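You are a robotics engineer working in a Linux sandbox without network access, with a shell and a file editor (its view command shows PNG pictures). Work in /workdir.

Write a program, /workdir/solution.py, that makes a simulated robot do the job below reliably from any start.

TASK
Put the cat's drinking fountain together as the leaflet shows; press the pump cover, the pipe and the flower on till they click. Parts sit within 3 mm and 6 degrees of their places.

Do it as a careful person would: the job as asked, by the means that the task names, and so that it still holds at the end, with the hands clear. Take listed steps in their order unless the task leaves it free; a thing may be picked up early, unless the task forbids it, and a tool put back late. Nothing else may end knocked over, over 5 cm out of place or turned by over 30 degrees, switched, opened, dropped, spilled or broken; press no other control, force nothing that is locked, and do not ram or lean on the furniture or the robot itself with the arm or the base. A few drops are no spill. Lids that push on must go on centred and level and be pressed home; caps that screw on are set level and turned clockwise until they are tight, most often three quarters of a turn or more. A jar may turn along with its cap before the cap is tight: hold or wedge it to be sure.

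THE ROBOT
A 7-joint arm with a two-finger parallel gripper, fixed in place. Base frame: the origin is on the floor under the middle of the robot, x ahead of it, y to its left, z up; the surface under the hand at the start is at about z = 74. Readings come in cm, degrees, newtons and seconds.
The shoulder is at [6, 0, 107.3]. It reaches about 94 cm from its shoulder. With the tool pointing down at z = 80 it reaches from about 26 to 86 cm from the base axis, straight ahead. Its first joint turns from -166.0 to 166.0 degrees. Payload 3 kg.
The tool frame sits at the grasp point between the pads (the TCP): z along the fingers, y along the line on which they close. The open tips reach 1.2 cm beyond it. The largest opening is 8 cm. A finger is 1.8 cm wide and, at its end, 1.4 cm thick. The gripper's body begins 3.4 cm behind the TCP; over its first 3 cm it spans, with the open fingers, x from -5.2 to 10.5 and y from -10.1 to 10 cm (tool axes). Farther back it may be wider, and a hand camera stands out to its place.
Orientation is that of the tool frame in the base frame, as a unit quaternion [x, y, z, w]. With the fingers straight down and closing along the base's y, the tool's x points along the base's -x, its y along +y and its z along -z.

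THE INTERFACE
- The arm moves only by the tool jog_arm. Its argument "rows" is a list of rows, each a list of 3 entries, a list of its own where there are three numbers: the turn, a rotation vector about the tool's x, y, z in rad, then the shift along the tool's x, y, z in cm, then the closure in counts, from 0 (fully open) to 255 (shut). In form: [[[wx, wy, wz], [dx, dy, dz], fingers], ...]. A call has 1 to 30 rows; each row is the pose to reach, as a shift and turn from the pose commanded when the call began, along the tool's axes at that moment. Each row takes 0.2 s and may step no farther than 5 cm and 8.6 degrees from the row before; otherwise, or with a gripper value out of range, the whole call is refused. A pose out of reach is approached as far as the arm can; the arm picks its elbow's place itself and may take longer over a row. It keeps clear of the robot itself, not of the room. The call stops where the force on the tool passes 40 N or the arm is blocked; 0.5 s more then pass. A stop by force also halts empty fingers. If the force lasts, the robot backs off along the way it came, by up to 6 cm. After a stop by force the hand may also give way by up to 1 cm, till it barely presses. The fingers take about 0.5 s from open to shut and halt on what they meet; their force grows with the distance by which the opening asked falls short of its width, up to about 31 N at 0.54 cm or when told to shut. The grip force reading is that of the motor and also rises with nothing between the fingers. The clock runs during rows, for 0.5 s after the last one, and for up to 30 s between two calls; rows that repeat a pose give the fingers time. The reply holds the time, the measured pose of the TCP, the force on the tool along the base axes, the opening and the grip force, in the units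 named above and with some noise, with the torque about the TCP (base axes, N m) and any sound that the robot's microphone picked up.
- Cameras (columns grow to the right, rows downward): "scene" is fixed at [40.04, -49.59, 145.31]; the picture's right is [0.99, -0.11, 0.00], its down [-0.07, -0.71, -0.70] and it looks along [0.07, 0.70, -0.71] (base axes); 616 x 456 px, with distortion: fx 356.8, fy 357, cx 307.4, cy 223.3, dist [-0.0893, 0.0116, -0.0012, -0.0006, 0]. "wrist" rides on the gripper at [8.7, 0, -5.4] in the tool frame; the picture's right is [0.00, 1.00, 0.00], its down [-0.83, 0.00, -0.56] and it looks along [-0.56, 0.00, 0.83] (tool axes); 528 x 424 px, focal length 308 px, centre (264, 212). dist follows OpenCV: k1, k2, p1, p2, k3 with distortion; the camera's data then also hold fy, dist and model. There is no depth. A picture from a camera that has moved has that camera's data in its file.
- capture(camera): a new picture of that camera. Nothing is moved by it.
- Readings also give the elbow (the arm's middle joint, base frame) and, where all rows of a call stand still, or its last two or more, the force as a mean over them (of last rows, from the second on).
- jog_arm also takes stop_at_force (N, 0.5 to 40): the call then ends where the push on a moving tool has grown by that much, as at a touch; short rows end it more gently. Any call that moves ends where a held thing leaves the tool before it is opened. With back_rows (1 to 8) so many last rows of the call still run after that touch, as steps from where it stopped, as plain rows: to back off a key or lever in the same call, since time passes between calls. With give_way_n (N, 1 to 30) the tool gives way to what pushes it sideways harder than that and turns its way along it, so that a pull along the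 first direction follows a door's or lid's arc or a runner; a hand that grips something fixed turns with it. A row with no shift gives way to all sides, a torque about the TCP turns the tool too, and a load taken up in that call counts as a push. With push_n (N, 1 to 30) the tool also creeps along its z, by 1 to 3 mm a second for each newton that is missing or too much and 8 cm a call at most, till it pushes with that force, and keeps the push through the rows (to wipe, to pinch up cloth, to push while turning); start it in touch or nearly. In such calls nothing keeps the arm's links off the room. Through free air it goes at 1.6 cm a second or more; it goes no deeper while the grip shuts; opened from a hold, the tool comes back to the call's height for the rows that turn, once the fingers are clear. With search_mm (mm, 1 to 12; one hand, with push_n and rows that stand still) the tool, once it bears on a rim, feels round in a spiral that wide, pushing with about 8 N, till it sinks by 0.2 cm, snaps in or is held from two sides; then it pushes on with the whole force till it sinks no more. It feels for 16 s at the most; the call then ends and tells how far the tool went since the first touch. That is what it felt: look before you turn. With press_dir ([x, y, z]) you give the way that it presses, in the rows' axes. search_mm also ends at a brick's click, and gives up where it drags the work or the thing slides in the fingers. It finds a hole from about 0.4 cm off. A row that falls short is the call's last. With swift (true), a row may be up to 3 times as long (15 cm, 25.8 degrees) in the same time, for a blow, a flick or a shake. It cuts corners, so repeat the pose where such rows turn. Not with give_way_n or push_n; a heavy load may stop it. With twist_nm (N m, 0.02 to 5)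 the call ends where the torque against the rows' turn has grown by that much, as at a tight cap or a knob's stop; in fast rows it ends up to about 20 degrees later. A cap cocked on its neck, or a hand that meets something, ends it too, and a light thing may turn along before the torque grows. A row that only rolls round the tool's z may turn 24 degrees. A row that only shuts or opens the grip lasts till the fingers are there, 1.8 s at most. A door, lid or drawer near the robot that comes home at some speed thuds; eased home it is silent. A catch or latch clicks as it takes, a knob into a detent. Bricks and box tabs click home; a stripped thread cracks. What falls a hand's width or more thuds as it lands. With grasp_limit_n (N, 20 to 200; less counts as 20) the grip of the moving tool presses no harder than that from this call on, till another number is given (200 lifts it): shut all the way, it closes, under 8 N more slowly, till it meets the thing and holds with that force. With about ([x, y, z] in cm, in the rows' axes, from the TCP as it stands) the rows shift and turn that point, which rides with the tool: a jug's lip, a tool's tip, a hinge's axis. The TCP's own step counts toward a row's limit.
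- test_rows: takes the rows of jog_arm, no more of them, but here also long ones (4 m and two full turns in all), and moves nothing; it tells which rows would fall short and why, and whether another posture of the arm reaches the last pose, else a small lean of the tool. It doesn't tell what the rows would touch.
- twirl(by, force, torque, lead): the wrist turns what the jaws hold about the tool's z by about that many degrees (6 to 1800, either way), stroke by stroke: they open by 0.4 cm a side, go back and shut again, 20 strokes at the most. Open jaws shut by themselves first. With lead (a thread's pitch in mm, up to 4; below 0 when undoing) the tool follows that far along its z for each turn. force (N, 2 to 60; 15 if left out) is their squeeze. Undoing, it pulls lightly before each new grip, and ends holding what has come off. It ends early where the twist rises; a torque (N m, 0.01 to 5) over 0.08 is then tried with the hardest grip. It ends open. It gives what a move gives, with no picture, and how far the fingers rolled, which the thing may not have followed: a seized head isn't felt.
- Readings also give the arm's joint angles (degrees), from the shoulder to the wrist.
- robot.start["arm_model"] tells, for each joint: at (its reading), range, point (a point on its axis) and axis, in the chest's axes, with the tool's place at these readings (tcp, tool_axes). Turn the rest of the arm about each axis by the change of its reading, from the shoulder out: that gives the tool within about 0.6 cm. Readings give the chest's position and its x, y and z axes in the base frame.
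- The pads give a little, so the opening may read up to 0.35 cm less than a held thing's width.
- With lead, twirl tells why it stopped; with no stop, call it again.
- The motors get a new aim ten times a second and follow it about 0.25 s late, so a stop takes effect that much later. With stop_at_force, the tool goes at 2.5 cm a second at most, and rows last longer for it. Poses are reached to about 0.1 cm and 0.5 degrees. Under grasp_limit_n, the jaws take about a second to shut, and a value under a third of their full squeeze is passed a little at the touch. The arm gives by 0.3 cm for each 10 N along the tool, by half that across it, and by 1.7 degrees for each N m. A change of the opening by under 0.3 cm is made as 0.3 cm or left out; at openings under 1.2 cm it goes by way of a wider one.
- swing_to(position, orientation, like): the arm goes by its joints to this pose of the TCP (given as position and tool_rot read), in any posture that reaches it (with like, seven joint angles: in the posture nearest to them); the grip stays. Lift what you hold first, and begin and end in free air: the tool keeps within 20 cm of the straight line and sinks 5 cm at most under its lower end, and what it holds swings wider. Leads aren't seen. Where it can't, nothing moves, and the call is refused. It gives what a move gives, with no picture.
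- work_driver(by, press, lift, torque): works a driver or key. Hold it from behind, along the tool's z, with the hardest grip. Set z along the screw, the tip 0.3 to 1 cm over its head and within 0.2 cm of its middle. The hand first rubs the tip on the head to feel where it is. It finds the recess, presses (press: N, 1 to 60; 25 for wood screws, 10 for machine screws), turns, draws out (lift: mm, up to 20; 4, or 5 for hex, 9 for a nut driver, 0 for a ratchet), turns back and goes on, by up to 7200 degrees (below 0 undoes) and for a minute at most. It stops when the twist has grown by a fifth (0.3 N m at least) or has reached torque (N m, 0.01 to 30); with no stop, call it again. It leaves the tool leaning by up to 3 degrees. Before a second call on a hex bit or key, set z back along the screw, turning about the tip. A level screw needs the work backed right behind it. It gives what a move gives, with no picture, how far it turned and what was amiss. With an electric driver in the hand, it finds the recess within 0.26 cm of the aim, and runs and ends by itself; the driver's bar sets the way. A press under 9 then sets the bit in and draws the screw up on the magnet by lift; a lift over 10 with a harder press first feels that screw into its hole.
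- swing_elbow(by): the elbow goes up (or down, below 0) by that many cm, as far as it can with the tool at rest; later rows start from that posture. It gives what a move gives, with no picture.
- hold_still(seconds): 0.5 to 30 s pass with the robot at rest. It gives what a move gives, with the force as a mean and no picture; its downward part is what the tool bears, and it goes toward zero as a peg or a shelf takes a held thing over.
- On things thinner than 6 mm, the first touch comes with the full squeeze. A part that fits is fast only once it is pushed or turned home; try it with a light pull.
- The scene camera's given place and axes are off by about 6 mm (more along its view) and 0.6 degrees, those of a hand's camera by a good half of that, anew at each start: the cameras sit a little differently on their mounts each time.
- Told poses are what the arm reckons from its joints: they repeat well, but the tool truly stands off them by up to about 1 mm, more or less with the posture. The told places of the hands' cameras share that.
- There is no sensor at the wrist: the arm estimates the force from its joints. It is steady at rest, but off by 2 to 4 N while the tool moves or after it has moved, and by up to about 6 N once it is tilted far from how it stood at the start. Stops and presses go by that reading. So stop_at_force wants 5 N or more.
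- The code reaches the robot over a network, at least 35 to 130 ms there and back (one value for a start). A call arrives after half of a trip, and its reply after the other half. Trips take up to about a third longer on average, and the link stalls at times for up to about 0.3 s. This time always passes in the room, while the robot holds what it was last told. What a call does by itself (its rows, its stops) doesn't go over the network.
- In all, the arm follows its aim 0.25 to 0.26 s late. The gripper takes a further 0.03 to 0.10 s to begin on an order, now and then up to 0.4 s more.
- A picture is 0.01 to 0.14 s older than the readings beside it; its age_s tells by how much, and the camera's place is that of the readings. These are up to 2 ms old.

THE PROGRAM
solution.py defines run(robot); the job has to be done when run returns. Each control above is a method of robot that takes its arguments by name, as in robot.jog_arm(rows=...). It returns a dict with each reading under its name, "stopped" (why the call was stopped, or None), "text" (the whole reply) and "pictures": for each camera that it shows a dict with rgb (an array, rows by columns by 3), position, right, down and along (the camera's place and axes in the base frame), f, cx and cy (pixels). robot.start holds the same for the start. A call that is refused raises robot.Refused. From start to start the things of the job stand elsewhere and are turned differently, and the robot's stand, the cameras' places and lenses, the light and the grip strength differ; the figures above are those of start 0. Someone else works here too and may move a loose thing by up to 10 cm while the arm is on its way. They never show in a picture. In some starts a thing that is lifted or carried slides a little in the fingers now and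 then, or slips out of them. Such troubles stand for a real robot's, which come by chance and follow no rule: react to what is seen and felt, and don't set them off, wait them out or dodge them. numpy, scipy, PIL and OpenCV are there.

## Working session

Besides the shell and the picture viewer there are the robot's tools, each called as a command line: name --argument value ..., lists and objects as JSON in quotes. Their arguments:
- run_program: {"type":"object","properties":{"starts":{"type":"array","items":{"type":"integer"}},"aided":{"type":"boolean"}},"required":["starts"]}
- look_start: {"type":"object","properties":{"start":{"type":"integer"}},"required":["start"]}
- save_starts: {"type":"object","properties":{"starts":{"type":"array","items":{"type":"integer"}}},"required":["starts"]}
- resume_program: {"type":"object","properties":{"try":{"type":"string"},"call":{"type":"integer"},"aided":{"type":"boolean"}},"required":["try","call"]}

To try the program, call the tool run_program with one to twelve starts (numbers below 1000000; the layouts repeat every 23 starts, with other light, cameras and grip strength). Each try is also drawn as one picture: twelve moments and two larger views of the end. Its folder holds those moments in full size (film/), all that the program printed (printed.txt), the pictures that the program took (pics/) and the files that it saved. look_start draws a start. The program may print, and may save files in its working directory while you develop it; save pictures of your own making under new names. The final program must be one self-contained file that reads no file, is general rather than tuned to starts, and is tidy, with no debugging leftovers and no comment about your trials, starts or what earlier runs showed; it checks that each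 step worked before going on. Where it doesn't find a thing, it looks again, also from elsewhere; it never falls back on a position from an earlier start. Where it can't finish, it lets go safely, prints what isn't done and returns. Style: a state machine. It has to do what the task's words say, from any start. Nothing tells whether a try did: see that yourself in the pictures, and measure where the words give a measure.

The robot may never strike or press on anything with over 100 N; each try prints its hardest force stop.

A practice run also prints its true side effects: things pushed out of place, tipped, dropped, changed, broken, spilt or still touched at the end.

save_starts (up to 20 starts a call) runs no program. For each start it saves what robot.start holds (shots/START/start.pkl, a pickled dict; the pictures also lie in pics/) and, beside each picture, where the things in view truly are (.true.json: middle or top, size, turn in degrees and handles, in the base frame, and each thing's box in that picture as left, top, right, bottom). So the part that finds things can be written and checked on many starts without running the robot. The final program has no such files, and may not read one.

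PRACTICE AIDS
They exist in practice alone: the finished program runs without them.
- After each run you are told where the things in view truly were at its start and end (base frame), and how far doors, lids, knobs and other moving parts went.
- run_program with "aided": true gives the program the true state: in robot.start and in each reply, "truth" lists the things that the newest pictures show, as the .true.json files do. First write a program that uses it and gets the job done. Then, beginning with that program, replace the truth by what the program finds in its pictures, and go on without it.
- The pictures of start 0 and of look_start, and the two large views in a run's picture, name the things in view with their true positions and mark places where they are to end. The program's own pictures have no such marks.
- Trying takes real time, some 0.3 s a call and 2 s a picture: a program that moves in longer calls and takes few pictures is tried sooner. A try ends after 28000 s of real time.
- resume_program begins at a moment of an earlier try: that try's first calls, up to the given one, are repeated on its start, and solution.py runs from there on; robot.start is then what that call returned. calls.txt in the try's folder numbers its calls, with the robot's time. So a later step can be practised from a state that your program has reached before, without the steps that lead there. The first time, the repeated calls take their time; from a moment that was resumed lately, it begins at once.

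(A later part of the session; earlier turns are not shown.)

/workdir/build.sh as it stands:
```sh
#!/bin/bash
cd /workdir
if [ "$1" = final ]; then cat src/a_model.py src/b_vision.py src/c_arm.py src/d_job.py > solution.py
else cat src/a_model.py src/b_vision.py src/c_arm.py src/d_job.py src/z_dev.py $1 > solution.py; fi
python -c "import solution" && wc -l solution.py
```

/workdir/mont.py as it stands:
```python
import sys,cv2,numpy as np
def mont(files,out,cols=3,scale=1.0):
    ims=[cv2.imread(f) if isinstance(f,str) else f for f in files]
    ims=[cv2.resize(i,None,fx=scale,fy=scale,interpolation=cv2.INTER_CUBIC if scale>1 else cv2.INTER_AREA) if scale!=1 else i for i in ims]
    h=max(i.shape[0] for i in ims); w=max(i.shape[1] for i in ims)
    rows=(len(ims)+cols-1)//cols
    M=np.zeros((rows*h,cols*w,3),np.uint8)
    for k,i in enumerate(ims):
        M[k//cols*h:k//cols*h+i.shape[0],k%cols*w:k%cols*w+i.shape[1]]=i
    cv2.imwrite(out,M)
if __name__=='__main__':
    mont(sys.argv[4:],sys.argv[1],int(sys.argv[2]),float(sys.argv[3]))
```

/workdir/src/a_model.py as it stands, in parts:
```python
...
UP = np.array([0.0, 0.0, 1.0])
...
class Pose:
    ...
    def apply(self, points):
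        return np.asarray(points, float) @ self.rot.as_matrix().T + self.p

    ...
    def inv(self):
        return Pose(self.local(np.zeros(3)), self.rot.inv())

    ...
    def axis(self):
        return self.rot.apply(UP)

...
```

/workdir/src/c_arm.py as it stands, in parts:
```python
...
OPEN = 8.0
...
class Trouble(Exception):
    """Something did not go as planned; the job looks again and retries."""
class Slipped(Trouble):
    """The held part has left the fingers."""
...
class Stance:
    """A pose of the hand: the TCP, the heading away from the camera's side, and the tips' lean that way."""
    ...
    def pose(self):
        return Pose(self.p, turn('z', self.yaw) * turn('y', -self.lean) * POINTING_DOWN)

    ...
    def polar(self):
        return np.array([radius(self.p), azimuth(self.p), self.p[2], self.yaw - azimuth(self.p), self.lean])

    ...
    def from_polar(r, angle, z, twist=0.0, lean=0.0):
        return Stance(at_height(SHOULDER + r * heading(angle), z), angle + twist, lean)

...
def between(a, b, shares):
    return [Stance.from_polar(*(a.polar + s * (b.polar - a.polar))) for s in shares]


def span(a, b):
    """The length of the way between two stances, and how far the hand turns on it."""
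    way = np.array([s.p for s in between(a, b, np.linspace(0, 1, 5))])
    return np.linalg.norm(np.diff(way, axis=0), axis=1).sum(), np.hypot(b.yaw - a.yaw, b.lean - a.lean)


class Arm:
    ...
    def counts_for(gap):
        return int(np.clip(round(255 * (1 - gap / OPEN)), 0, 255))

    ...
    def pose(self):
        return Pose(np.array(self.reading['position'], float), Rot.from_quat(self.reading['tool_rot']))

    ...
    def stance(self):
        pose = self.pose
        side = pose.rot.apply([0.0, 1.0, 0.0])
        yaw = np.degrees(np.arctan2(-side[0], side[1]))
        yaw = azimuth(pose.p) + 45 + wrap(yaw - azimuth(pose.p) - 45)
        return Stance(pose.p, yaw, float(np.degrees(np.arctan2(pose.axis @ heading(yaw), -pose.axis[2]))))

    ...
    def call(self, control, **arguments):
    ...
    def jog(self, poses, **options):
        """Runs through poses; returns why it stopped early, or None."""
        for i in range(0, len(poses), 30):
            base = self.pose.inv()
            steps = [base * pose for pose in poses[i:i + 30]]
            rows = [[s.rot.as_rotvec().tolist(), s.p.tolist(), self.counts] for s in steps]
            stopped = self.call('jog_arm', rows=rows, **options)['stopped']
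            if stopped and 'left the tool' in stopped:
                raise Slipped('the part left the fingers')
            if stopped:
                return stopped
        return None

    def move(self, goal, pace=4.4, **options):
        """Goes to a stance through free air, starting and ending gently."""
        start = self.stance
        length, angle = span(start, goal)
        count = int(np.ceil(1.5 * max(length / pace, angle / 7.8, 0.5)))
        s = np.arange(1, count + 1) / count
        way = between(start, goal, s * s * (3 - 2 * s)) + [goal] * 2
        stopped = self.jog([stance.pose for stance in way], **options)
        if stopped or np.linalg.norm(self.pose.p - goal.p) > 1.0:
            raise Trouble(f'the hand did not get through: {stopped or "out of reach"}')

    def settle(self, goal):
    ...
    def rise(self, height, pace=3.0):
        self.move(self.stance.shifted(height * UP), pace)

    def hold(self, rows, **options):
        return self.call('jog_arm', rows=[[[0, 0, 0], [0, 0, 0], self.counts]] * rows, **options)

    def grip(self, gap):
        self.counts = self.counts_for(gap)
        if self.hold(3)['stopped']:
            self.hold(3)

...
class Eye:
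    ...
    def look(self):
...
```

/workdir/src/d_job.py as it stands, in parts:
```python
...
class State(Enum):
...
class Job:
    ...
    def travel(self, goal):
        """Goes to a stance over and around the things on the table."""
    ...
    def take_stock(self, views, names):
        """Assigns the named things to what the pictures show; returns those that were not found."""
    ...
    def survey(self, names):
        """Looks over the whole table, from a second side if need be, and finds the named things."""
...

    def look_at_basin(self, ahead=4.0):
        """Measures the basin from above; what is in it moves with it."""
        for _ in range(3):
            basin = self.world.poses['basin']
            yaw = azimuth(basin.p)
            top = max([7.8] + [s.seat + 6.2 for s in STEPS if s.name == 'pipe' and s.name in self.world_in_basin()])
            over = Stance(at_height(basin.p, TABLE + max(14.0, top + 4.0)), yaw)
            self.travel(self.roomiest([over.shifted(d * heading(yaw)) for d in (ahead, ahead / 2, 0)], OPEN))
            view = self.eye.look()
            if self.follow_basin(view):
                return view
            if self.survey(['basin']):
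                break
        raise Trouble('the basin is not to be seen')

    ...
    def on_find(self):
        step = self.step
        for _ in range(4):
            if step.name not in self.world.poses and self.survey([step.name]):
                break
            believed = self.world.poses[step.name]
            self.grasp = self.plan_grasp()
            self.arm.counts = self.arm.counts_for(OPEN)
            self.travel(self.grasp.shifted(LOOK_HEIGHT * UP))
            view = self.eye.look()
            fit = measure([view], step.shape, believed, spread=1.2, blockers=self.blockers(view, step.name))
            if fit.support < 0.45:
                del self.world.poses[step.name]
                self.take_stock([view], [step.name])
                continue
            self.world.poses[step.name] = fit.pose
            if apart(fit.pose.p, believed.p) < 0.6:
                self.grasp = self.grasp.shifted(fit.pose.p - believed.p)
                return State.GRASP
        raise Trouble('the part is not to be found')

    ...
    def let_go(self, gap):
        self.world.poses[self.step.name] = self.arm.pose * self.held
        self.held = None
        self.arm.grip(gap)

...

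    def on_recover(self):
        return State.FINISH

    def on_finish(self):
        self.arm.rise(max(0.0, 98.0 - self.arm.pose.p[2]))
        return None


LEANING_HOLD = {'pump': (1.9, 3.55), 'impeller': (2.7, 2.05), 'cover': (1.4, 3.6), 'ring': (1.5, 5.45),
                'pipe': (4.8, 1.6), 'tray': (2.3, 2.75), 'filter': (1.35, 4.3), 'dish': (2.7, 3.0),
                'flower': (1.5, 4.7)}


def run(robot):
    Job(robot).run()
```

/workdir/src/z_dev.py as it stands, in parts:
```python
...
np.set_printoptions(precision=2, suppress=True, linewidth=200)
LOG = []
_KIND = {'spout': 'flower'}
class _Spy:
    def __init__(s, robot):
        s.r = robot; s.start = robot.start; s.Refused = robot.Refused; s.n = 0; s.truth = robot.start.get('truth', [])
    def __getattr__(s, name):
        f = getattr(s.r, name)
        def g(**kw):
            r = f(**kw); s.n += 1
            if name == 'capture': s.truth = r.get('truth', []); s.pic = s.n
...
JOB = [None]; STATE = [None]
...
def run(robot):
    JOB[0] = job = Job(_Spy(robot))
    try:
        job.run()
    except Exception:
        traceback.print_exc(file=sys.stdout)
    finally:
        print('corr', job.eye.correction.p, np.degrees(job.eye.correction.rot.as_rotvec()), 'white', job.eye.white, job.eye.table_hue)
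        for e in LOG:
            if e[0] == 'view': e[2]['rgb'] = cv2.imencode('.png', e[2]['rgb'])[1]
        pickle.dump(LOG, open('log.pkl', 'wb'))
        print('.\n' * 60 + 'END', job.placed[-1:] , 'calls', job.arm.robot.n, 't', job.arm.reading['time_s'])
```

```bash
cd /workdir; grep -v '^\.$' runs/018_start5/printed.txt | head -42 | cut -c1-170
```

```text
on_survey pump #0 t0 cpu0
    #17 t23 {'by': 30} [39.47, 39.8, 105.96] F[0.2, -0.5, 1.9] gap 8.01 0.0 ['out of reach, approached as far as the arm can: row 1']
on_calibrate pump #21 t27 cpu10
  [34] follow_basin basin sup 0.97 d [0.06 0.09 0.  ] tilt 0.0 tool [ 3.99  0.07 13.99] err [0.01 0.01 0.  ] ttilt 0
on_next pump #34 t66 cpu12
on_find pump #34 t66 cpu12
  [38] on_find pump sup 0.91 d [-0.04  0.07 -0.  ] tilt 0.0 tool [-0.06  0.09 13.56] err [-0.05  0.03 -0.05] ttilt 0
on_grasp pump #38 t73 cpu12 grasp [54.86 24.93 77.5  -0.08  0.  ]
    #40 t77 {'stop_at_force': 8.0} [55.7, 23.1, 77.51] F[0.1, 0.1, 1.4] gap 5.11 0.0 []
  [44] on_grasp pump sup 0.85 d [-0.01 -0.   -0.  ] tilt 0.0 tool [ 0.03 -0.01  3.4 ] err [-0.06  0.02 -0.05] ttilt 0
  [47] check_hold pump sup 0.79 d [ 0.02 -0.01 -0.01] tilt 0.2 tool [ 0.01 -0.02  3.41] err [-0.04  0.03 -0.06] ttilt 0
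on_carry pump #47 t84 cpu12
  [51] check_hold pump sup 0.75 d [-0.04  0.    0.02] tilt 0.4 tool [ 0.05 -0.03  3.39] err [-0.07  0.    0.02] ttilt 0
  [51] follow_basin basin sup 0.96 d [-0.06 -0.01  0.  ] tilt 0.0 tool [ 0.05 -0.05 13.26] err [-0.05 -0.01  0.  ] ttilt 0
on_insert pump #51 t92 cpu12
    #57 t100 {'stop_at_force': 6.0} [58.28, -19.24, 78.58] F[1.2, 1.3, 1.9] gap 3.46 34.1 []
on_check pump #59 t103 cpu12
  [61] follow_basin basin sup 0.97 d [ 0.05 -0.01 -0.  ] tilt 0.0 tool [ 3.98  0.05 14.  ] err [-0.   -0.02  0.  ] ttilt 0
  [61] on_check pump sup 0.74 d [-0.01 -0.06  0.  ] tilt 0.0 tool [ 3.98 -0.01 13.4 ] err [-0.01  0.02 -0.05] ttilt 0
on_next impeller #61 t104 cpu12
on_find impeller #61 t104 cpu12
  [65] on_find impeller sup 0.73 d [0.03 0.01 0.  ] tilt 0.0 tool [ 0.05 -0.04 13.44] err [ 0.   -0.01  0.  ] ttilt 0
on_grasp impeller #65 t111 cpu13 grasp [41.55 18.94 77.5   0.    0.  ]
    #67 t116 {'stop_at_force': 8.0} [45.33, 13.44, 77.5] F[0.0, 0.2, 3.6] gap 3.67 0.0 []
  [69] on_grasp impeller sup 0.78 d [-0.01  0.02  0.01] tilt 0.0 tool [ 0.03 -0.    3.49] err [-0.01  0.01  0.01] ttilt 0
  [72] check_hold impeller sup 0.76 d [-0.01 -0.02  0.07] tilt 1.3 tool [ 0.05 -0.01  3.43] err [-0.07 -0.02  0.02] ttilt 0
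on_carry impeller #72 t120 cpu13
  [76] check_hold impeller sup 0.77 d [-0.02  0.01 -0.01] tilt 0.7 tool [ 0.07 -0.01  3.44] err [-0.01 -0.01  0.02] ttilt 0
  [76] follow_basin basin sup 0.95 d [-0.06 -0.   -0.  ] tilt 0.0 tool [ 0.18 -0.06 13.26] err [-0.06 -0.02  0.  ] ttilt 0
on_insert impeller #76 t127 cpu13
    #82 t138 {'stop_at_force': 6.0} [58.39, -19.36, 79.08] F[-0.6, 0.3, 5.3] gap 1.96 34.2 []
on_check impeller #84 t141 cpu13
  [86] follow_basin basin sup 0.96 d [ 0.03 -0.   -0.  ] tilt 0.0 tool [ 4.   -0.03 13.97] err [-0.02 -0.02 -0.  ] ttilt 0
  [86] on_check impeller sup 0.67 d [ 0.07 -0.07  0.  ] tilt 0.0 tool [ 3.9  -0.13 12.37] err [ 0.03 -0.05 -0.  ] ttilt 0
on_next cover #86 t142 cpu14
on_find cover #86 t142 cpu14
  [90] on_find cover sup 0.93 d [-0.    0.11 -0.  ] tilt 0.0 tool [ 0.23  0.05 11.88] err [0.05 0.04 0.05] ttilt 0
on_grasp cover #90 t149 cpu14 grasp [ 77.38 -36.44  75.9  -10.06   0.  ]
    #92 t153 {'stop_at_force': 8.0} [68.29, -45.94, 75.92] F[0.3, 0.2, 2.8] gap 5.21 0.0 []
  [96] on_grasp cover sup 0.68 d [-0.01  0.01 -0.02] tilt 0.0 tool [ 0.06 -0.04  1.95] err [0.04 0.05 0.03] ttilt 0
  [99] check_hold cover sup 0.87 d [ 0.04 -0.07 -0.09] tilt 1.4 tool [-0.02 -0.03  2.04] err [ 0.07 -0.1  -0.11] ttilt 0
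on_carry cover #99 t160 cpu14
```

```bash
cd /workdir; python - <<'EOF'
s=open('src/c_arm.py').read()
s=s.replace('''        for i in range(0, len(poses), 30):
            base = self.pose.inv()
            steps = [base * pose for pose in poses[i:i + 30]]
            rows = [[s.rot.as_rotvec().tolist(), s.p.tolist(), self.counts] for s in steps]
            stopped = self.call('jog_arm', rows=rows, **options)['stopped']
            if stopped and 'left the tool' in stopped:
                raise Slipped('the part left the fingers')
            if stopped:
                return stopped
        return None
''','''        alarms = 0
        while poses:
            base, gap = self.pose.inv(), self.gap
            steps = [base * pose for pose in poses[:30]]
            rows = [[s.rot.as_rotvec().tolist(), s.p.tolist(), self.counts] for s in steps]
            stopped = self.call('jog_arm', rows=rows, **options)['stopped']
            if not stopped:
                poses = poses[30:]
            elif 'left the tool' not in stopped:
                return stopped
            elif self.counts == 255 or alarms > 12:
                raise Slipped('the part left the fingers')
            else:   # a light grip on foam is barely felt; the pictures tell whether it still holds
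                alarms += 1
                misses = [np.linalg.norm(p.p - self.pose.p) + 30 * (p.rot.inv() * self.pose.rot).magnitude()
                          for p in poses]
                poses = poses[int(np.argmin(misses)):]
        return None
''').replace("base, gap = self.pose.inv(), self.gap","base = self.pose.inv()")
open('src/c_arm.py','w').write(s)
s=open('src/z_dev.py').read()
s=s.replace("LOG = []\n","""LOG = []
import builtins
_F = []
NOTES = []
def print(*a, **k):
    if not _F: _F.append(open('dev.txt', 'w'))
    builtins.print(*a, file=_F[0], flush=True)
    if sys._getframe(1).f_code.co_name == 'run' and not str(a[0]).startswith('corr'): NOTES.append(f'#{JOB[0].arm.robot.n} ' + ' '.join(map(str, a)))
""")
s=s.replace("        traceback.print_exc(file=sys.stdout)","        print(traceback.format_exc())")
s=s.replace("""        print('.\\n' * 60 + 'END', job.placed[-1:] , 'calls', job.arm.robot.n, 't', job.arm.reading['time_s'])""","""        builtins.print(' | '.join(NOTES))""")
open('src/z_dev.py','w').write(s)
EOF
./build.sh
```

```text
1405 solution.py
```

run_program --starts '[5,0,8]' --aided true

```text
start 5: the program ran to its end; ended at 260 s after 164 calls; force stops 0; side effects: none; picture: runs/019_start5/film.png
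truly, at the start (base frame, cm): fountain basin middle [58.3, -19.2, 77.9], turned -100.0 degrees; fountain pump middle [55.8, 23.1, 75.6], turned 155.0 degrees; pump impeller middle [45.3, 13.5, 75.6], turned 16.0 degrees; foam ring middle [76.1, -8.7, 75.1], turned -171.0 degrees; filter tray middle [50.9, -44.4, 75.0], turned -171.0 degrees; carbon filter middle [67.2, -60.9, 74.7], turned -53.0 degrees; carbon filter middle [49.6, -65.0, 74.7], turned 45.0 degrees; drinking dish middle [62.6, 3.4, 75.4], turned -104.0 degrees; pump cover middle [68.2, -46.0, 75.5], turned 153.0 degrees; riser pipe middle [82.5, 15.7, 77.7], turned -130.0 degrees; flower spout middle [67.1, -39.1, 75.2], turned 178.0 degrees
truly, at the end (base frame, cm): fountain basin middle [58.3, -19.2, 77.9], turned -100.0 degrees; fountain pump middle [58.4, -19.3, 76.2], turned 111.0 degrees; foam ring middle [58.3, -19.3, 76.5], turned 176.0 degrees; filter tray middle [50.9, -44.4, 75.0], turned -171.0 degrees; carbon filter middle [67.2, -60.9, 74.7], turned -53.0 degrees; carbon filter middle [49.6, -65.0, 74.7], turned 45.0 degrees; drinking dish middle [62.6, 3.4, 75.4], turned -104.0 degrees; pump cover middle [58.4, -19.3, 79.0], turned 179.0 degrees; riser pipe middle [58.4, -19.3, 82.4], turned -160.0 degrees; flower spout middle [67.1, -39.1, 75.2], turned 178.0 degrees; leaflet middle [91.5, -21.2, 87.3], turned -92.0 degrees
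#163 pipe: the hand did not get through: out of reach | #164 Not done: pipe, tray, filter 1, filter 2, dish, flower

start 0: the program ran to its end; ended at 89 s after 46 calls; force stops 0; side effects: none; picture: runs/019_start0/film.png
truly, at the start (base frame, cm): fountain basin middle [54.6, 9.2, 77.9], turned -100.0 degrees; fountain pump middle [61.3, 59.9, 75.6], turned -137.0 degrees; pump impeller middle [72.3, 34.4, 75.6], turned 36.0 degrees; foam ring middle [37.7, 50.3, 75.1], turned -175.0 degrees; filter tray middle [58.4, -12.9, 75.0], turned 91.0 degrees; carbon filter middle [66.4, -28.5, 74.7], turned 6.0 degrees; carbon filter middle [79.3, -9.3, 74.7], turned 95.0 degrees; drinking dish middle [54.5, 30.5, 75.4], turned 84.0 degrees; pump cover middle [71.6, 8.1, 75.5], turned 102.0 degrees; riser pipe middle [71.0, 44.4, 77.7], turned -87.0 degrees; flower spout middle [45.6, -25.8, 75.2], turned 103.0 degrees
truly, at the end (base frame, cm): fountain basin middle [54.6, 9.2, 77.9], turned -100.0 degrees; fountain pump middle [70.3, 59.2, 75.6], turned -141.0 degrees; pump impeller middle [72.3, 34.4, 75.6], turned 36.0 degrees; foam ring middle [37.7, 50.3, 75.1], turned -175.0 degrees; filter tray middle [58.4, -12.9, 75.0], turned 91.0 degrees; carbon filter middle [66.4, -28.5, 74.7], turned 6.0 degrees; carbon filter middle [79.3, -9.3, 74.7], turned 95.0 degrees; drinking dish middle [54.5, 30.5, 75.4], turned 84.0 degrees; pump cover middle [71.6, 8.1, 75.5], turned 102.0 degrees; riser pipe middle [71.0, 44.4, 77.7], turned -87.0 degrees; flower spout middle [45.6, -25.8, 75.2], turned 103.0 degrees; drying stand middle [67.5, 44.3, 75.1], turned -177.0 degrees
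#45 pump: the part is not between the fingers | #46 Not done: pump, impeller, cover, ring, pipe, tray, filter 1, filter 2, dish, flower

start 8: the program ran to its end; ended at 313 s after 185 calls; force stops 0; side effects: none; picture: runs/019_start8/film.png
truly, at the start (base frame, cm): fountain basin middle [57.1, 14.1, 77.9], turned -84.0 degrees; fountain pump middle [68.8, 59.6, 75.6], turned 60.0 degrees; pump impeller middle [66.6, 48.5, 75.6], turned -128.0 degrees; foam ring middle [50.7, 61.3, 75.1], turned -53.0 degrees; filter tray middle [52.5, -7.5, 75.0], turned 12.0 degrees; carbon filter middle [67.0, -10.9, 74.7], turned -82.0 degrees; carbon filter middle [77.9, -8.9, 74.7], turned 58.0 degrees; drinking dish middle [52.9, 35.5, 75.4], turned -77.0 degrees; pump cover middle [76.3, -25.9, 75.5], turned 91.0 degrees; riser pipe middle [58.7, 52.9, 77.7], turned -76.0 degrees; flower spout middle [55.7, -22.3, 75.2], turned -82.0 degrees; leaflet middle [78.5, 23.2, 87.3], turned -79.0 degrees
truly, at the end (base frame, cm): fountain basin middle [57.1, 14.1, 77.9], turned -84.0 degrees; fountain pump middle [57.1, 14.2, 76.2], turned 34.0 degrees; foam ring middle [57.1, 14.2, 76.5], turned -112.0 degrees; filter tray middle [52.5, -7.5, 75.0], turned 12.0 degrees; carbon filter middle [67.0, -10.9, 74.7], turned -82.0 degrees; carbon filter middle [77.9, -8.9, 74.7], turned 58.0 degrees; drinking dish middle [52.9, 35.5, 75.4], turned -77.0 degrees; pump cover middle [57.1, 14.2, 79.0], turned 131.0 degrees; riser pipe middle [57.1, 14.2, 82.4], turned -107.0 degrees; flower spout middle [55.7, -22.3, 75.2], turned -82.0 degrees; leaflet middle [78.5, 23.2, 87.3], turned -79.0 degrees; drying stand middle [55.3, 52.0, 75.1],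 turned -166.0 degrees
#184 pipe: the hand did not get through: out of reach | #185 Not done: pipe, tray, filter 1, filter 2, dish, flower
```

```bash
cd /workdir; tail -22 runs/019_start5/dev.txt | cut -c1-200; echo; cat runs/019_start0/dev.txt | cut -c1-200;  echo; grep -n "ring" -A2 runs/019_start8/dev.txt | cut -c1-200 | head -40; tail -5 runs/019_start5/calls.txt | cut -c1-250
```

```text
on_check ring #135 t215 cpu15
  [137] follow_basin basin sup 0.92 d [ 0.11 -0.06  0.  ] tilt 0.0 tool [ 3.93 -0.09 14.06] err [ 0.02 -0.05  0.  ] ttilt 0
  [137] on_check ring sup 0.73 d [-0.13 -0.04  0.  ] tilt 0.0 tool [ 4.   -0.13 12.66] err [-0.06  0.03  0.  ] ttilt 0
on_next pipe #137 t217 cpu15
on_find pipe #137 t217 cpu15
  [141] on_find pipe sup 0.96 d [-0.03 -0.04  0.  ] tilt 0.0 tool [-0.13 -0.1  15.48] err [-0.01 -0.02  0.  ] ttilt 0
on_grasp pipe #141 t224 cpu16 grasp [78.08 11.58 80.    0.02  0.  ]
    #143 t228 {'stop_at_force': 8.0} [82.51, 15.77, 80.04] F[-0.3, -0.1, 0.8] gap 3.18 0.0 []
  [147] on_grasp pipe sup 0.81 d [-0.04  0.02  0.  ] tilt 0.0 tool [ 0.05 -0.01  5.47] err [-0.05 -0.01  0.  ] ttilt 0
  [150] check_hold pipe sup 0.81 d [ 0.05 -0.01  0.04] tilt 0.9 tool [ 0.01 -0.02  5.43] err [-0.01  0.01 -0.  ] ttilt 0
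on_carry pipe #150 t234 cpu16
  [154] check_hold pipe sup 0.85 d [-0.03 -0.01  0.02] tilt 0.9 tool [ 0.03 -0.03  5.42] err [-0.08  0.01  0.01] ttilt 0
  [154] follow_basin basin sup 0.97 d [-0.08  0.05  0.  ] tilt 0.0 tool [ 0.16 -0.03 15.22] err [-0.06  0.    0.  ] ttilt 0
on_insert pipe #154 t241 cpu16
    #159 t249 {'stop_at_force': 6.0} [58.35, -19.19, 84.89] F[-0.3, -0.6, 2.6] gap 1.54 34.2 ["stopped in row 11: the force on the tool changed by as much as was asked; the commanded pose now lies on 
    #160 t251 {'push_n': 20} [58.44, -19.26, 84.86] F[-1.4, 0.9, 17.4] gap 1.54 34.0 []
    #161 t254 {'push_n': 26} [58.51, -19.26, 84.75] F[-3.8, 1.2, 25.8] gap 1.54 33.8 ['heard: snap']
pipe: the hand did not get through: out of reach
on_recover pipe #163 t258 cpu16
on_finish pipe #163 t258 cpu16
Not done: pipe, tray, filter 1, filter 2, dish, flower
corr [ 0.26 -0.16 -0.94] [-0.15  0.11 -0.19] white [-0.   -0.03] [ 0.3  -0.39]

on_survey pump #0 t0 cpu1
on_calibrate pump #20 t27 cpu11
    #26 t51 {'by': 30} [54.4, 30.45, 85.0] F[1.1, 1.2, 3.3] gap 7.99 0.0 ['out of reach, approached as far as the arm can: row 1']
  [35] follow_basin basin sup 0.89 d [-0.03  0.06  0.  ] tilt 0.0 tool [ 4.01  0.08 14.03] err [-0.05 -0.06  0.  ] ttilt 0
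on_next pump #35 t70 cpu13
on_find pump #35 t70 cpu13
  [39] on_find pump sup 0.91 d [-0.02  0.04 -0.  ] tilt 0.0 tool [ 1.63  0.04 12.22] err [-0.   -0.08 -0.05] ttilt 0
on_grasp pump #39 t78 cpu13 grasp [81.41 47.25 76.3  -5.03  8.  ]
    #41 t82 {'stop_at_force': 8.0} [61.28, 59.74, 76.32] F[1.9, 0.8, 0.9] gap 5.09 0.0 []
  [45] on_grasp pump sup 0.07 d [0.05 0.2  0.03] tilt 0.0 tool [0.12 0.08 2.28] err [-8.95  0.83 -0.02] ttilt 0
pump: the part is not between the fingers
on_recover pump #45 t85 cpu13
on_finish pump #45 t85 cpu13
Not done: pump, impeller, cover, ring, pipe, tray, filter 1, filter 2, dish, flower
corr [-0.1   0.32 -0.62] [ 0.36 -0.1   0.14] white [ 0.02 -0.02] [ 0.32 -0.41]

62:on_next ring #131 t226 cpu16
63:on_find ring #131 t226 cpu16
64:  [135] on_find ring sup 0.77 d [ 0.09 -0.06  0.  ] tilt 0.0 tool [ 0.17 -0.05 12.66] err [-0.01 -0.04  0.  ] ttilt 0
65:on_grasp ring #135 t234 cpu16 grasp [75.83 53.89 76.65 20.08  0.  ]
66-    #137 t238 {'stop_at_force': 8.0} [50.68, 61.25, 76.7] F[0.6, 0.3, 1.6] gap 7.06 0.1 []
67:  [138] on_grasp ring sup 0.61 d [-0.02 -0.13  0.04] tilt 0.0 tool [0.13 0.01 2.67] err [-0.04 -0.17  0.04] ttilt 0
68-    #140 t241 {} [50.68, 61.26, 76.71] F[0.7, 0.5, 1.6] gap 5.26 0.7 ['stopped in row 3: the held thing left the tool; the commanded pose is now the measured one']
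69:  [143] check_hold ring sup 0.55 d [0.05 0.16 0.11] tilt 0.7 tool [-0.04 -0.    2.56] err [0.01 0.01 0.18] ttilt 0
70:on_carry ring #143 t244 cpu16
71:  [147] check_hold ring sup 0.61 d [-0.01 -0.01  0.01] tilt 2.0 tool [-0.03 -0.01  2.55] err [0.03 0.   0.13] ttilt 0
72-  [147] follow_basin basin sup 0.95 d [-0.12 -0.03 -0.  ] tilt 0.0 tool [ 0.09 -0.02 12.38] err [-0.05  0.04  0.  ] ttilt 0
73:on_insert ring #147 t252 cpu17
74-    #153 t264 {'stop_at_force': 6.0} [57.05, 14.23, 78.54] F[0.3, 0.5, 2.5] gap 5.3 1.1 []
75:on_check ring #155 t267 cpu17
76-  [157] follow_basin basin sup 0.97 d [ 0.04 -0.01 -0.  ] tilt 0.0 tool [ 4.05  0.09 14.05] err [-0.02  0.03  0.  ] ttilt 0
77:  [157] on_check ring sup 0.68 d [-0.03  0.09  0.  ] tilt 0.0 tool [ 4.05  0.19 12.65] err [-0.05  0.02 -0.  ] ttilt 0
78-on_next pipe #157 t268 cpu17
79-on_find pipe #157 t268 cpu17
160 251.3 s jog_arm
161 253.8 s jog_arm
162 256.1 s jog_arm
163 257.6 s jog_arm
164 259.7 s jog_arm
```

```bash
cd /workdir; python - <<'EOF'
s=open('src/c_arm.py').read()
s=s.replace('''        start = self.stance
        length, angle = span(start, goal)
        count = int(np.ceil(1.5 * max(length / pace, angle / 7.8, 0.5)))
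        s = np.arange(1, count + 1) / count
        way = between(start, goal, s * s * (3 - 2 * s)) + [goal] * 2
        stopped = self.jog([stance.pose for stance in way], **options)
        if stopped or np.linalg.norm(self.pose.p - goal.p) > 1.0:
            raise Trouble(f'the hand did not get through: {stopped or "out of reach"}')
''','''        for _ in range(2):
            start = self.stance
            length, angle = span(start, goal)
            count = int(np.ceil(1.5 * max(length / pace, angle / 7.8, 0.5)))
            s = np.arange(1, count + 1) / count
            way = between(start, goal, s * s * (3 - 2 * s)) + [goal] * 2
            stopped = self.jog([stance.pose for stance in way], **options)
            if stopped:
                raise Trouble(f'the hand did not get through: {stopped}')
            if np.linalg.norm(self.pose.p - goal.p) < 0.5:
                return
        raise Trouble('the place is out of reach')
''')
s=s.replace('''    def hold(self, rows, **options):''','''    def ease_off(self):
        """Takes back what the arm has given under a push, so that it does not lurch when the fingers open."""
        for _ in range(3):
            push = self.reading['ft_force'][2]
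            if push > 6:
                self.jog([Pose(self.pose.p + 0.028 * (push - 2) * UP, self.pose.rot)] * 2)

    def hold(self, rows, **options):''')
open('src/c_arm.py','w').write(s)
s=open('src/d_job.py').read()
s=s.replace('''        self.world.poses[self.step.name] = self.arm.pose * self.held
''','''        self.arm.ease_off()
        self.world.poses[self.step.name] = self.arm.pose * self.held
''')
s=s.replace('''            if step.name not in self.world.poses and self.survey([step.name]):
                break
            believed = self.world.poses[step.name]
''','''            if step.name not in self.world.poses and not self.search(step.name):
                break
            believed = self.world.poses[step.name]
''')
s=s.replace('''    def look_at_basin(''','''    def search(self, name):
        """Looks for a part from high over the hand's place, then over the whole table."""
        r, angle = self.arm.stance.polar[:2]
        self.arm.counts = self.arm.counts_for(OPEN)
        self.travel(Stance.from_polar(np.clip(r - 10, 36, 70), angle, 100.0, lean=-12))
        return not self.take_stock([self.eye.look()], [name]) or not self.survey([name])

    def look_at_basin(''')
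s=s.replace('''    def on_recover(self):
        return State.FINISH
''','''    def on_recover(self):
        arm, step = self.arm, self.step
        if not self.calibrated:
            return State.SURVEY
        if self.held is not None and arm.gap < 0.5:
            self.held = None
        if self.held is None:
            arm.grip(min(OPEN, max(arm.gap, step.width + 1.0)))
        arm.rise(max(2.0, 88.0 - arm.pose.p[2]), pace=2.0)
        if self.held is None:
            self.world.poses.pop(step.name, None)
            return State.FIND
        return State.SET_DOWN
''')
open('src/d_job.py','w').write(s)
EOF
./build.sh
```

```text
1435 solution.py
```

run_program --starts '[0,1,3,10]' --aided true

```text
start 0: the program ran to its end; ended at 266 s after 195 calls; force stops 0; side effects: none; picture: runs/020_start0/film.png
truly, at the start (base frame, cm): fountain basin middle [54.6, 9.2, 77.9], turned -100.0 degrees; fountain pump middle [61.3, 59.9, 75.6], turned -137.0 degrees; pump impeller middle [72.3, 34.4, 75.6], turned 36.0 degrees; foam ring middle [37.7, 50.3, 75.1], turned -175.0 degrees; filter tray middle [58.4, -12.9, 75.0], turned 91.0 degrees; carbon filter middle [66.4, -28.5, 74.7], turned 6.0 degrees; carbon filter middle [79.3, -9.3, 74.7], turned 95.0 degrees; drinking dish middle [54.5, 30.5, 75.4], turned 84.0 degrees; pump cover middle [71.6, 8.1, 75.5], turned 102.0 degrees; riser pipe middle [71.0, 44.4, 77.7], turned -87.0 degrees; flower spout middle [45.6, -25.8, 75.2], turned 103.0 degrees
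truly, at the end (base frame, cm): fountain basin middle [54.6, 9.2, 77.9], turned -100.0 degrees; fountain pump middle [54.6, 9.1, 76.2], turned -170.0 degrees; pump impeller middle [71.7, 26.8, 74.9], turned 10.0 degrees; foam ring middle [37.7, 50.3, 75.1], turned -175.0 degrees; filter tray middle [58.4, -12.9, 75.0], turned 91.0 degrees; carbon filter middle [66.4, -28.5, 74.7], turned 6.0 degrees; carbon filter middle [79.3, -9.3, 74.7], turned 95.0 degrees; drinking dish middle [54.5, 30.5, 75.4], turned 84.0 degrees; pump cover middle [71.6, 8.1, 75.5], turned 102.0 degrees; riser pipe middle [71.0, 44.4, 77.7], turned -87.0 degrees; flower spout middle [45.6, -25.8, 75.2], turned 103.0 degrees; leaflet middle [91.0, 21.1, 87.3], turned -79.0 degrees; drying stand middle [67.5, 44.3, 75.1], turned -177.0 degrees
#90 impeller: the part left the fingers | #103 impeller: the part is not to be found | #116 impeller: the part is not to be found | #129 impeller: the part is not to be found | #142 impeller: the part is not to be found | #155 impeller: the part is not to be found | #168 impeller: the part is not to be found | #181 impeller: the part is not to be found | #194 impeller: the part is not to be found | #195 Not done: impeller, cover, ring, pipe, tray, filter 1, filter 2, dish, flower

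start 1: the program ran to its end; ended at 139 s after 80 calls; force stops 0; side effects: fo pump is still touched; picture: runs/020_start1/film.png
truly, at the start (base frame, cm): fountain basin middle [52.1, 29.8, 77.9], turned -58.0 degrees; fountain pump middle [48.2, 76.8, 75.6], turned 114.0 degrees; pump impeller middle [53.9, 64.3, 75.6], turned 107.0 degrees; foam ring middle [21.8, 45.1, 75.1], turned 39.0 degrees; filter tray middle [62.5, 10.4, 75.0], turned 119.0 degrees; carbon filter middle [72.1, -4.7, 74.7], turned -158.0 degrees; carbon filter middle [77.9, 13.2, 74.7], turned 44.0 degrees; drinking dish middle [42.5, 48.8, 75.4], turned -56.0 degrees; pump cover middle [72.2, 24.7, 75.5], turned -1.0 degrees; riser pipe middle [31.6, 64.3, 77.7], turned -71.0 degrees; flower spout middle [50.7, -0.3, 75.2], turned -46.0 degrees; drying stand middle [28.3, 63.2, 75.1], turned -161.0 degrees
truly, at the end (base frame, cm): fountain basin middle [52.1, 29.8, 77.9], turned -58.0 degrees; fountain pump middle [30.7, 39.4, 97.4], turned 111.0 degrees; pump impeller middle [53.9, 64.3, 75.6], turned 107.0 degrees; foam ring middle [21.8, 45.1, 75.1], turned 39.0 degrees; filter tray middle [62.5, 10.4, 75.0], turned 119.0 degrees; carbon filter middle [72.1, -4.7, 74.7], turned -158.0 degrees; carbon filter middle [77.9, 13.2, 74.7], turned 44.0 degrees; drinking dish middle [42.5, 48.8, 75.4], turned -56.0 degrees; pump cover middle [72.2, 24.7, 75.5], turned -1.0 degrees; riser pipe middle [31.6, 64.3, 77.7], turned -71.0 degrees; flower spout middle [50.7, -0.3, 75.2], turned -46.0 degrees; drying stand middle [28.3, 63.2, 75.1], turned -161.0 degrees
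#53 pump: the place is out of reach | #56 pump: the place is out of reach | #59 pump: the place is out of reach | #62 pump: the place is out of reach | #65 pump: the place is out of reach | #68 pump: the place is out of reach | #71 pump: the place is out of reach | #74 pump: the place is out of reach | #78 pump: the place is out of reach | #80 Not done: pump, impeller, cover, ring, pipe, tray, filter 1, filter 2, dish, flower

start 3: the program ran to its end; ended at 610 s after 398 calls; force stops 0; side effects: none; picture: runs/020_start3/film.png
truly, at the start (base frame, cm): fountain basin middle [54.6, -25.1, 77.9], turned -102.0 degrees; fountain pump middle [45.5, 15.6, 75.6], turned 117.0 degrees; pump impeller middle [81.8, -0.5, 75.6], turned -18.0 degrees; foam ring middle [81.1, 8.2, 75.1], turned -37.0 degrees; filter tray middle [49.4, -44.4, 75.0], turned -8.0 degrees; carbon filter middle [34.3, -48.7, 74.7], turned 110.0 degrees; carbon filter middle [73.4, -53.0, 74.7], turned -140.0 degrees; drinking dish middle [45.0, 0.6, 75.4], turned -91.0 degrees; pump cover middle [31.4, -31.2, 75.5], turned 89.0 degrees; riser pipe middle [71.5, 5.9, 77.7], turned -95.0 degrees; flower spout middle [55.8, -60.7, 75.2], turned -134.0 degrees
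truly, at the end (base frame, cm): fountain basin middle [54.6, -25.1, 77.9], turned -102.0 degrees; filter tray middle [54.6, -25.2, 80.6], turned 19.0 degrees; carbon filter middle [59.0, -23.6, 80.7], turned -171.0 degrees; carbon filter middle [73.4, -53.0, 74.7], turned -140.0 degrees; drinking dish middle [45.0, 0.6, 75.4], turned -91.0 degrees; riser pipe middle [54.5, -25.1, 82.4], turned -126.0 degrees; flower spout middle [55.8, -60.7, 75.2], turned -134.0 degrees
#245 filter 2: the hand cannot get at the part | #249 filter 2: the hand cannot get at the part | #271 filter 2: the hand cannot get at the part | #292 filter 2: the hand cannot get at the part | #313 filter 2: the hand cannot get at the part | #334 filter 2: the hand cannot get at the part | #355 filter 2: the hand cannot get at the part | #376 filter 2: the hand cannot get at the part | #397 filter 2: the hand cannot get at the part | #398 Not done: filter 2, dish, flower

start 10: the program ran to its end; ended at 635 s after 400 calls; force stops 0; side effects: none; picture: runs/020_start10/film.png
truly, at the start (base frame, cm): fountain basin middle [51.5, 22.2, 77.9], turned -141.0 degrees; fountain pump middle [27.4, 48.3, 75.6], turned 16.0 degrees; pump impeller middle [62.7, 64.3, 75.6], turned -13.0 degrees; foam ring middle [50.8, 54.0, 75.1], turned 53.0 degrees; filter tray middle [60.2, -0.4, 75.0], turned -58.0 degrees; carbon filter middle [92.6, -6.4, 74.7], turned -74.0 degrees; carbon filter middle [74.1, -9.8, 74.7], turned 78.0 degrees; drinking dish middle [39.9, 39.8, 75.4], turned -148.0 degrees; pump cover middle [66.8, 26.2, 75.5], turned -162.0 degrees; riser pipe middle [51.4, 66.6, 77.7], turned -66.0 degrees; flower spout middle [76.9, 6.4, 75.2], turned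 70.0 degrees
truly, at the end (base frame, cm): fountain basin middle [51.5, 22.2, 77.9], turned -141.0 degrees; drinking dish middle [39.9, 39.8, 75.4], turned -148.0 degrees; drying stand middle [48.2, 65.2, 75.1], turned -156.0 degrees
#230 filter 1: the hand cannot get at the part | #252 filter 1: the hand cannot get at the part | #273 filter 1: the hand cannot get at the part | #294 filter 1: the hand cannot get at the part | #315 filter 1: the hand cannot get at the part | #336 filter 1: the hand cannot get at the part | #357 filter 1: the hand cannot get at the part | #378 filter 1: the hand cannot get at the part | #399 filter 1: the hand cannot get at the part | #400 Not done: filter 1, filter 2, dish, flower
```

```bash
cd /workdir; grep -n "impeller" -B0 -A1 runs/020_start0/dev.txt | head -16 | cut -c1-220; echo; sed -n 5,16p runs/020_start1/dev.txt | cut -c1-250; echo; grep -A14 "on_find tray" runs/020_start3/dev.txt | cut -c1-200;  grep -A14 "on_find filter 1" runs/020_start3/dev.txt | cut -c1-200; grep -c . runs/020_start10/dev.txt; grep "grasp \[" runs/020_start{0,3,10}/dev.txt | cut -c10-
```

```text
28:on_next impeller #75 t128 cpu14
29:on_find impeller #75 t128 cpu14
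30:  [79] on_find impeller sup 0.62 d [-0.05  0.18  0.  ] tilt 0.0 tool [-0.08  0.17 13.5 ] err [-0.03 -0.02  0.  ] ttilt 0
31:on_grasp impeller #79 t134 cpu15 grasp [74.66 27.42 77.5  14.86  0.  ]
32-    #81 t139 {'stop_at_force': 8.0} [72.33, 34.4, 77.49] F[0.6, 1.6, 3.3] gap 3.65 0.1 []
33:  [85] on_grasp impeller sup 0.65 d [0.01 0.02 0.03] tilt 0.0 tool [-0.   -0.04  3.45] err [-0.02  0.01  0.03] ttilt 0
34:  [88] check_hold impeller sup 0.68 d [0.02 0.01 0.01] tilt 0.5 tool [-0.03 -0.01  3.45] err [ 0.06  0.02 -0.01] ttilt 0
35:on_carry impeller #88 t146 cpu15
36-    #90 t150 {} [69.18, 27.71, 91.95] F[1.3, 3.0, 3.2] gap 0.0 24.7 ['heard: thud', 'stopped in row 4: the held thing left the tool; the commanded pose is now the measured one']
37:impeller: the part left the fingers
38:on_recover impeller #90 t150 cpu15
39:on_find impeller #92 t152 cpu15
40:  [97] on_find impeller sup 0.31 d [0.27 1.14 0.  ] tilt 0.0 tool [-0.69  0.86 13.56] err [-0.76  0.21  0.7 ] ttilt 80
41:  [99] on_find impeller sup 0.28 d [ 0.13 -0.01  0.  ] tilt 0.0 tool [-0.12 -0.05 13.53] err [-0.78 -0.89  0.7 ] ttilt 80
42:  [101] on_find impeller sup 0.30 d [-0.12 -0.01  0.  ] tilt 0.0 tool [ 0.13  0.04 13.43] err [-0.89 -0.89  0.7 ] ttilt 80
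43:  [103] on_find impeller sup 0.30 d [0.14 1.08 0.  ] tilt 0.0 tool [-0.5   1.03 13.53] err [-0.77  0.19  0.7 ] ttilt 80

on_find pump #34 t70 cpu12
    #39 t84 {'by': 30} [48.14, 76.4, 86.2] F[3.6, 0.2, -1.3] gap 8.0 0.1 ['out of reach, approached as far as the arm can: row 1']
  [40] on_find pump sup 0.82 d [-0.08  0.19  0.  ] tilt 0.0 tool [-6.91 -0.09 10.09] err [-0.02 -0.05 -0.05] ttilt 0
on_grasp pump #40 t84 cpu13 grasp [ 87.34  61.2   76.22 184.91 -36.  ]
    #42 t88 {'stop_at_force': 8.0} [48.12, 76.51, 76.24] F[2.7, 0.9, -0.2] gap 5.11 0.1 []
  [46] on_grasp pump sup 0.68 d [0.01 0.07 0.08] tilt 0.0 tool [-1.05 -0.08  1.98] err [-0.02  0.01  0.03] ttilt 0
  [49] check_hold pump sup 0.74 d [-0.11 -0.12 -0.07] tilt 3.8 tool [-1.22 -0.05  1.95] err [-0.1  -0.04 -0.04] ttilt 0
on_set_down pump #49 t95 cpu13
    #52 t102 {} [30.27, 38.9, 85.85] F[2.5, 0.5, -0.3] gap 3.52 43.7 ['out of reach, approached as far as the arm can: row 3 (row 3: joint 6 at its end (1 is at the shoulder); short by 2.2 cm and 0.0 degrees)']
    #53 t103 {} [30.34, 38.92, 85.27] F[2.7, -0.2, -0.7] gap 3.52 42.8 ['out of reach, approached as far as the arm can: row 1 (row 1: joint 6 at its end (1 is at the shoulder); short by 1.1 cm and 0.0 degrees)']
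pump: the place is out of reach
on_recover pump #53 t103 cpu13

on_find tray #189 t296 cpu19
  [193] on_find tray sup 0.47 d [0.07 0.14 0.  ] tilt 0.0 tool [ 0.08  0.08 12.58] err [0.05 0.05 0.  ] ttilt 0
on_grasp tray #193 t301 cpu19 grasp [ 62.09 -45.58  76.5  -10.14   0.  ]
    #195 t305 {'stop_at_force': 8.0} [49.49, -44.32, 76.47] F[-1.3, -0.1, 2.2] gap 4.35 0.2 []
  [199] on_grasp tray sup 0.55 d [-0.02  0.01  0.02] tilt 0.0 tool [ 0.   -0.04  2.56] err [0.03 0.06 0.02] ttilt 0
  [202] check_hold tray sup 0.57 d [-0.01 -0.03  0.02] tilt 0.1 tool [-0.02 -0.02  2.54] err [0.06 0.09 0.07] ttilt 0
on_carry tray #202 t312 cpu19
  [206] check_hold tray sup 0.61 d [-0.  0.  0.] tilt 0.1 tool [-0.02 -0.02  2.54] err [0.03 0.09 0.03] ttilt 0
  [206] follow_basin basin sup 0.91 d [ 0.   -0.01  0.  ] tilt 0.0 tool [ 2.95 -0.03 15.97] err [-0.    0.05 -0.  ] ttilt 0
on_insert tray #206 t318 cpu19
    #212 t331 {'stop_at_force': 6.0} [54.53, -25.03, 82.72] F[-2.1, 1.0, -2.2] gap 2.55 33.1 []
    #213 t332 {'stop_at_force': 6.0} [54.63, -25.12, 82.18] F[0.0, -2.7, 0.2] gap 2.55 33.0 ["stopped in row 5: the force on the tool changed by as much as was asked; the commanded pose now lies on th
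on_check tray #215 t335 cpu19
  [217] follow_basin basin sup 0.97 d [-0.01  0.02 -0.  ] tilt 0.0 tool [ 3.96 -0.01 15.55] err [-0.01  0.07 -0.  ] ttilt 0
  [217] on_check tray sup 0.39 d [ 0.11 -0.04  0.  ] tilt 0.0 tool [ 3.86 -0.05  9.95] err [0.08 0.1  0.  ] ttilt 0
on_next filter 1 #217 t337 cpu20
on_find filter 1 #217 t337 cpu20
    #221 t344 {'by': 30} [34.14, -48.67, 86.08] F[-0.7, -1.9, -0.4] gap 7.96 0.1 ['out of reach, approached as far as the arm can: row 1']
  [222] on_find filter sup 0.93 d [0.14 0.07 0.  ] tilt 0.0 tool [-0.06  0.21 12.07] err [0.03 0.08 0.05] ttilt 0
on_grasp filter 1 #222 t344 cpu20 grasp [ 56.27 -59.77  76.05  -0.16   0.  ]
    #224 t348 {'stop_at_force': 8.0} [34.32, -48.67, 76.05] F[-1.3, -2.5, 0.4] gap 5.87 0.1 []
  [228] on_grasp filter sup 0.80 d [-0.01  0.1  -0.01] tilt 0.0 tool [ 0.1  -0.02  2.06] err [0.02 0.18 0.04] ttilt 0
  [231] check_hold filter sup 0.73 d [ 0.04 -0.1  -0.06] tilt 0.9 tool [-0.01 -0.01  2.12] err [ 0.03  0.09 -0.03] ttilt 0
on_carry filter 1 #231 t355 cpu20
  [235] check_hold filter sup 0.66 d [ 0.04  0.02 -0.03] tilt 1.2 tool [-0.05 -0.01  2.15] err [ 0.03  0.13 -0.03] ttilt 0
  [235] follow_basin basin sup 0.93 d [-0.03 -0.02 -0.  ] tilt 0.0 tool [ 4.61  0.12 11.95] err [-0.04  0.05 -0.  ] ttilt 0
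on_insert filter 1 #235 t363 cpu20
    #241 t372 {'stop_at_force': 6.0} [58.91, -23.65, 82.35] F[-2.0, -1.3, 0.9] gap 4.2 32.6 ["stopped in row 14: the force on the tool changed by as much as was asked; the commanded pose now lies on t
on_check filter 1 #243 t375 cpu20
  [245] follow_basin basin sup 0.98 d [0.03 0.01 0.  ] tilt 0.0 tool [ 3.97 -0.06 15.61] err [-0.01  0.06 -0.  ] ttilt 0
  [245] on_check filter sup 0.84 d [0.06 0.07 0.  ] tilt 0.0 tool [0.73 3.28 9.65] err [-0.    0.06  0.  ] ttilt 0
145
start0/dev.txt:on_grasp pump #39 t78 cpu13 grasp [81.44 47.26 76.3  -5.06  8.  ]
start0/dev.txt:on_grasp pump #55 t100 cpu14 grasp [71.95 48.   77.5   0.01  0.  ]
start0/dev.txt:on_grasp impeller #79 t134 cpu15 grasp [74.66 27.42 77.5  14.86  0.  ]
start3/dev.txt:on_grasp pump #37 t74 cpu13 grasp [42.46 21.55 77.5  -0.05  0.  ]
start3/dev.txt:on_grasp impeller #65 t114 cpu15 grasp [ 75.71  -0.26  77.09 -55.21  15.  ]
start3/dev.txt:on_grasp impeller #84 t141 cpu16 grasp [ 66.05  -3.97  77.5  -30.03   0.  ]
start3/dev.txt:on_grasp cover #108 t176 cpu17 grasp [ 40.17 -50.8   75.9   -0.05   0.  ]
start3/dev.txt:on_grasp ring #140 t222 cpu17 grasp [ 75.5    6.28  76.65 -25.19   0.  ]
start3/dev.txt:on_grasp pipe #166 t264 cpu18 grasp [65.7   5.25 80.   -0.15  0.  ]
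start3/dev.txt:on_grasp tray #193 t301 cpu19 grasp [ 62.09 -45.58  76.5  -10.14   0.  ]
start3/dev.txt:on_grasp filter 1 #222 t344 cpu20 grasp [ 56.27 -59.77  76.05  -0.16   0.  ]
start10/dev.txt:on_grasp pump #38 t73 cpu13 grasp [52.82 66.03 77.5  -0.    0.  ]
start10/dev.txt:on_grasp impeller #65 t112 cpu14 grasp [ 85.52  48.57  77.06 -25.13  26.  ]
start10/dev.txt:on_grasp impeller #81 t138 cpu15 grasp [72.   38.08 77.5  -0.04  0.  ]
start10/dev.txt:on_grasp cover #107 t180 cpu16 grasp [ 66.16  23.25  75.9  134.9    0.  ]
start10/dev.txt:on_grasp ring #138 t230 cpu17 grasp [70.08 50.25 76.65 -0.03  0.  ]
start10/dev.txt:on_grasp pipe #165 t273 cpu18 grasp [80.41 55.63 79.8  -5.03  8.  ]
start10/dev.txt:on_grasp pipe #180 t294 cpu18 grasp [66.01 56.01 79.4  -0.03  0.  ]
start10/dev.txt:on_grasp tray #208 t334 cpu19 grasp [54.18 -0.57 76.5  -0.02  0.  ]
```

```bash
cd /workdir; cat > t6.py <<'EOF'
import pickle,numpy as np
from scipy.spatial.transform import Rotation as Rot
np.set_printoptions(precision=1,suppress=True,linewidth=200)
S=np.array([6,0,107.3])
def model(p,axis):
    fl=p-20.7*axis-S; al=fl@axis; ac=fl-al*axis; n=np.linalg.norm(ac)
    W=fl-8.8*ac/n; D=np.linalg.norm(W); d=np.hypot(*W[:2]); out=np.r_[W[:2]/d,0]
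    line=np.degrees(np.arctan2(d,-W[2])); a=np.degrees(np.arccos((39.28**2+D*D-32.66**2)/(2*39.28*D)))
    f=line-a-12.1
    lean=np.degrees(np.arctan2(axis@out,-axis[2]))
    return D,f-lean
for st in (0,5):
  for k,p,tr,pos,q,j in pickle.load(open(f'runs/007_start{st}/survey.pkl','rb'))[::3]:
    print(np.array(j),np.array(model(np.array(pos),Rot.from_quat(q).apply([0,0,1]))))
EOF
python t6.py; python mont.py pics/ov.png 3 1 $(ls runs/020_start0/pics/*wrist.png | sed -n '22,24p'); ls runs/020_start0/film | head -20
```

```text
[ 61.2   8.1  11.3 107.5  -1.3  84.5   1. ] [55.  84.6]
[ 24.4   8.9 -25.8 107.3   3.3  84.8  -2.8] [55.1 84.7]
[ 26.9  20.3 -18.2  99.5   8.   51.6  -4.8] [58.  51.4]
[-58.2   7.9   8.7 107.6  -1.1  84.4   0.9] [54.9 84.4]
[-16.6  10.9  44.5 107.4  -6.4  85.    5.1] [54.9 84.5]
[-36.2  20.1  18.   99.8  -7.7  51.4   4.7] [57.9 51.2]
00_0s.png
01_19s.png
02_51s.png
03_69s.png
04_88s.png
05_107s.png
06_121s.png
07_144s.png
08_171s.png
09_203s.png
10_238s.png
11_266s.png
```

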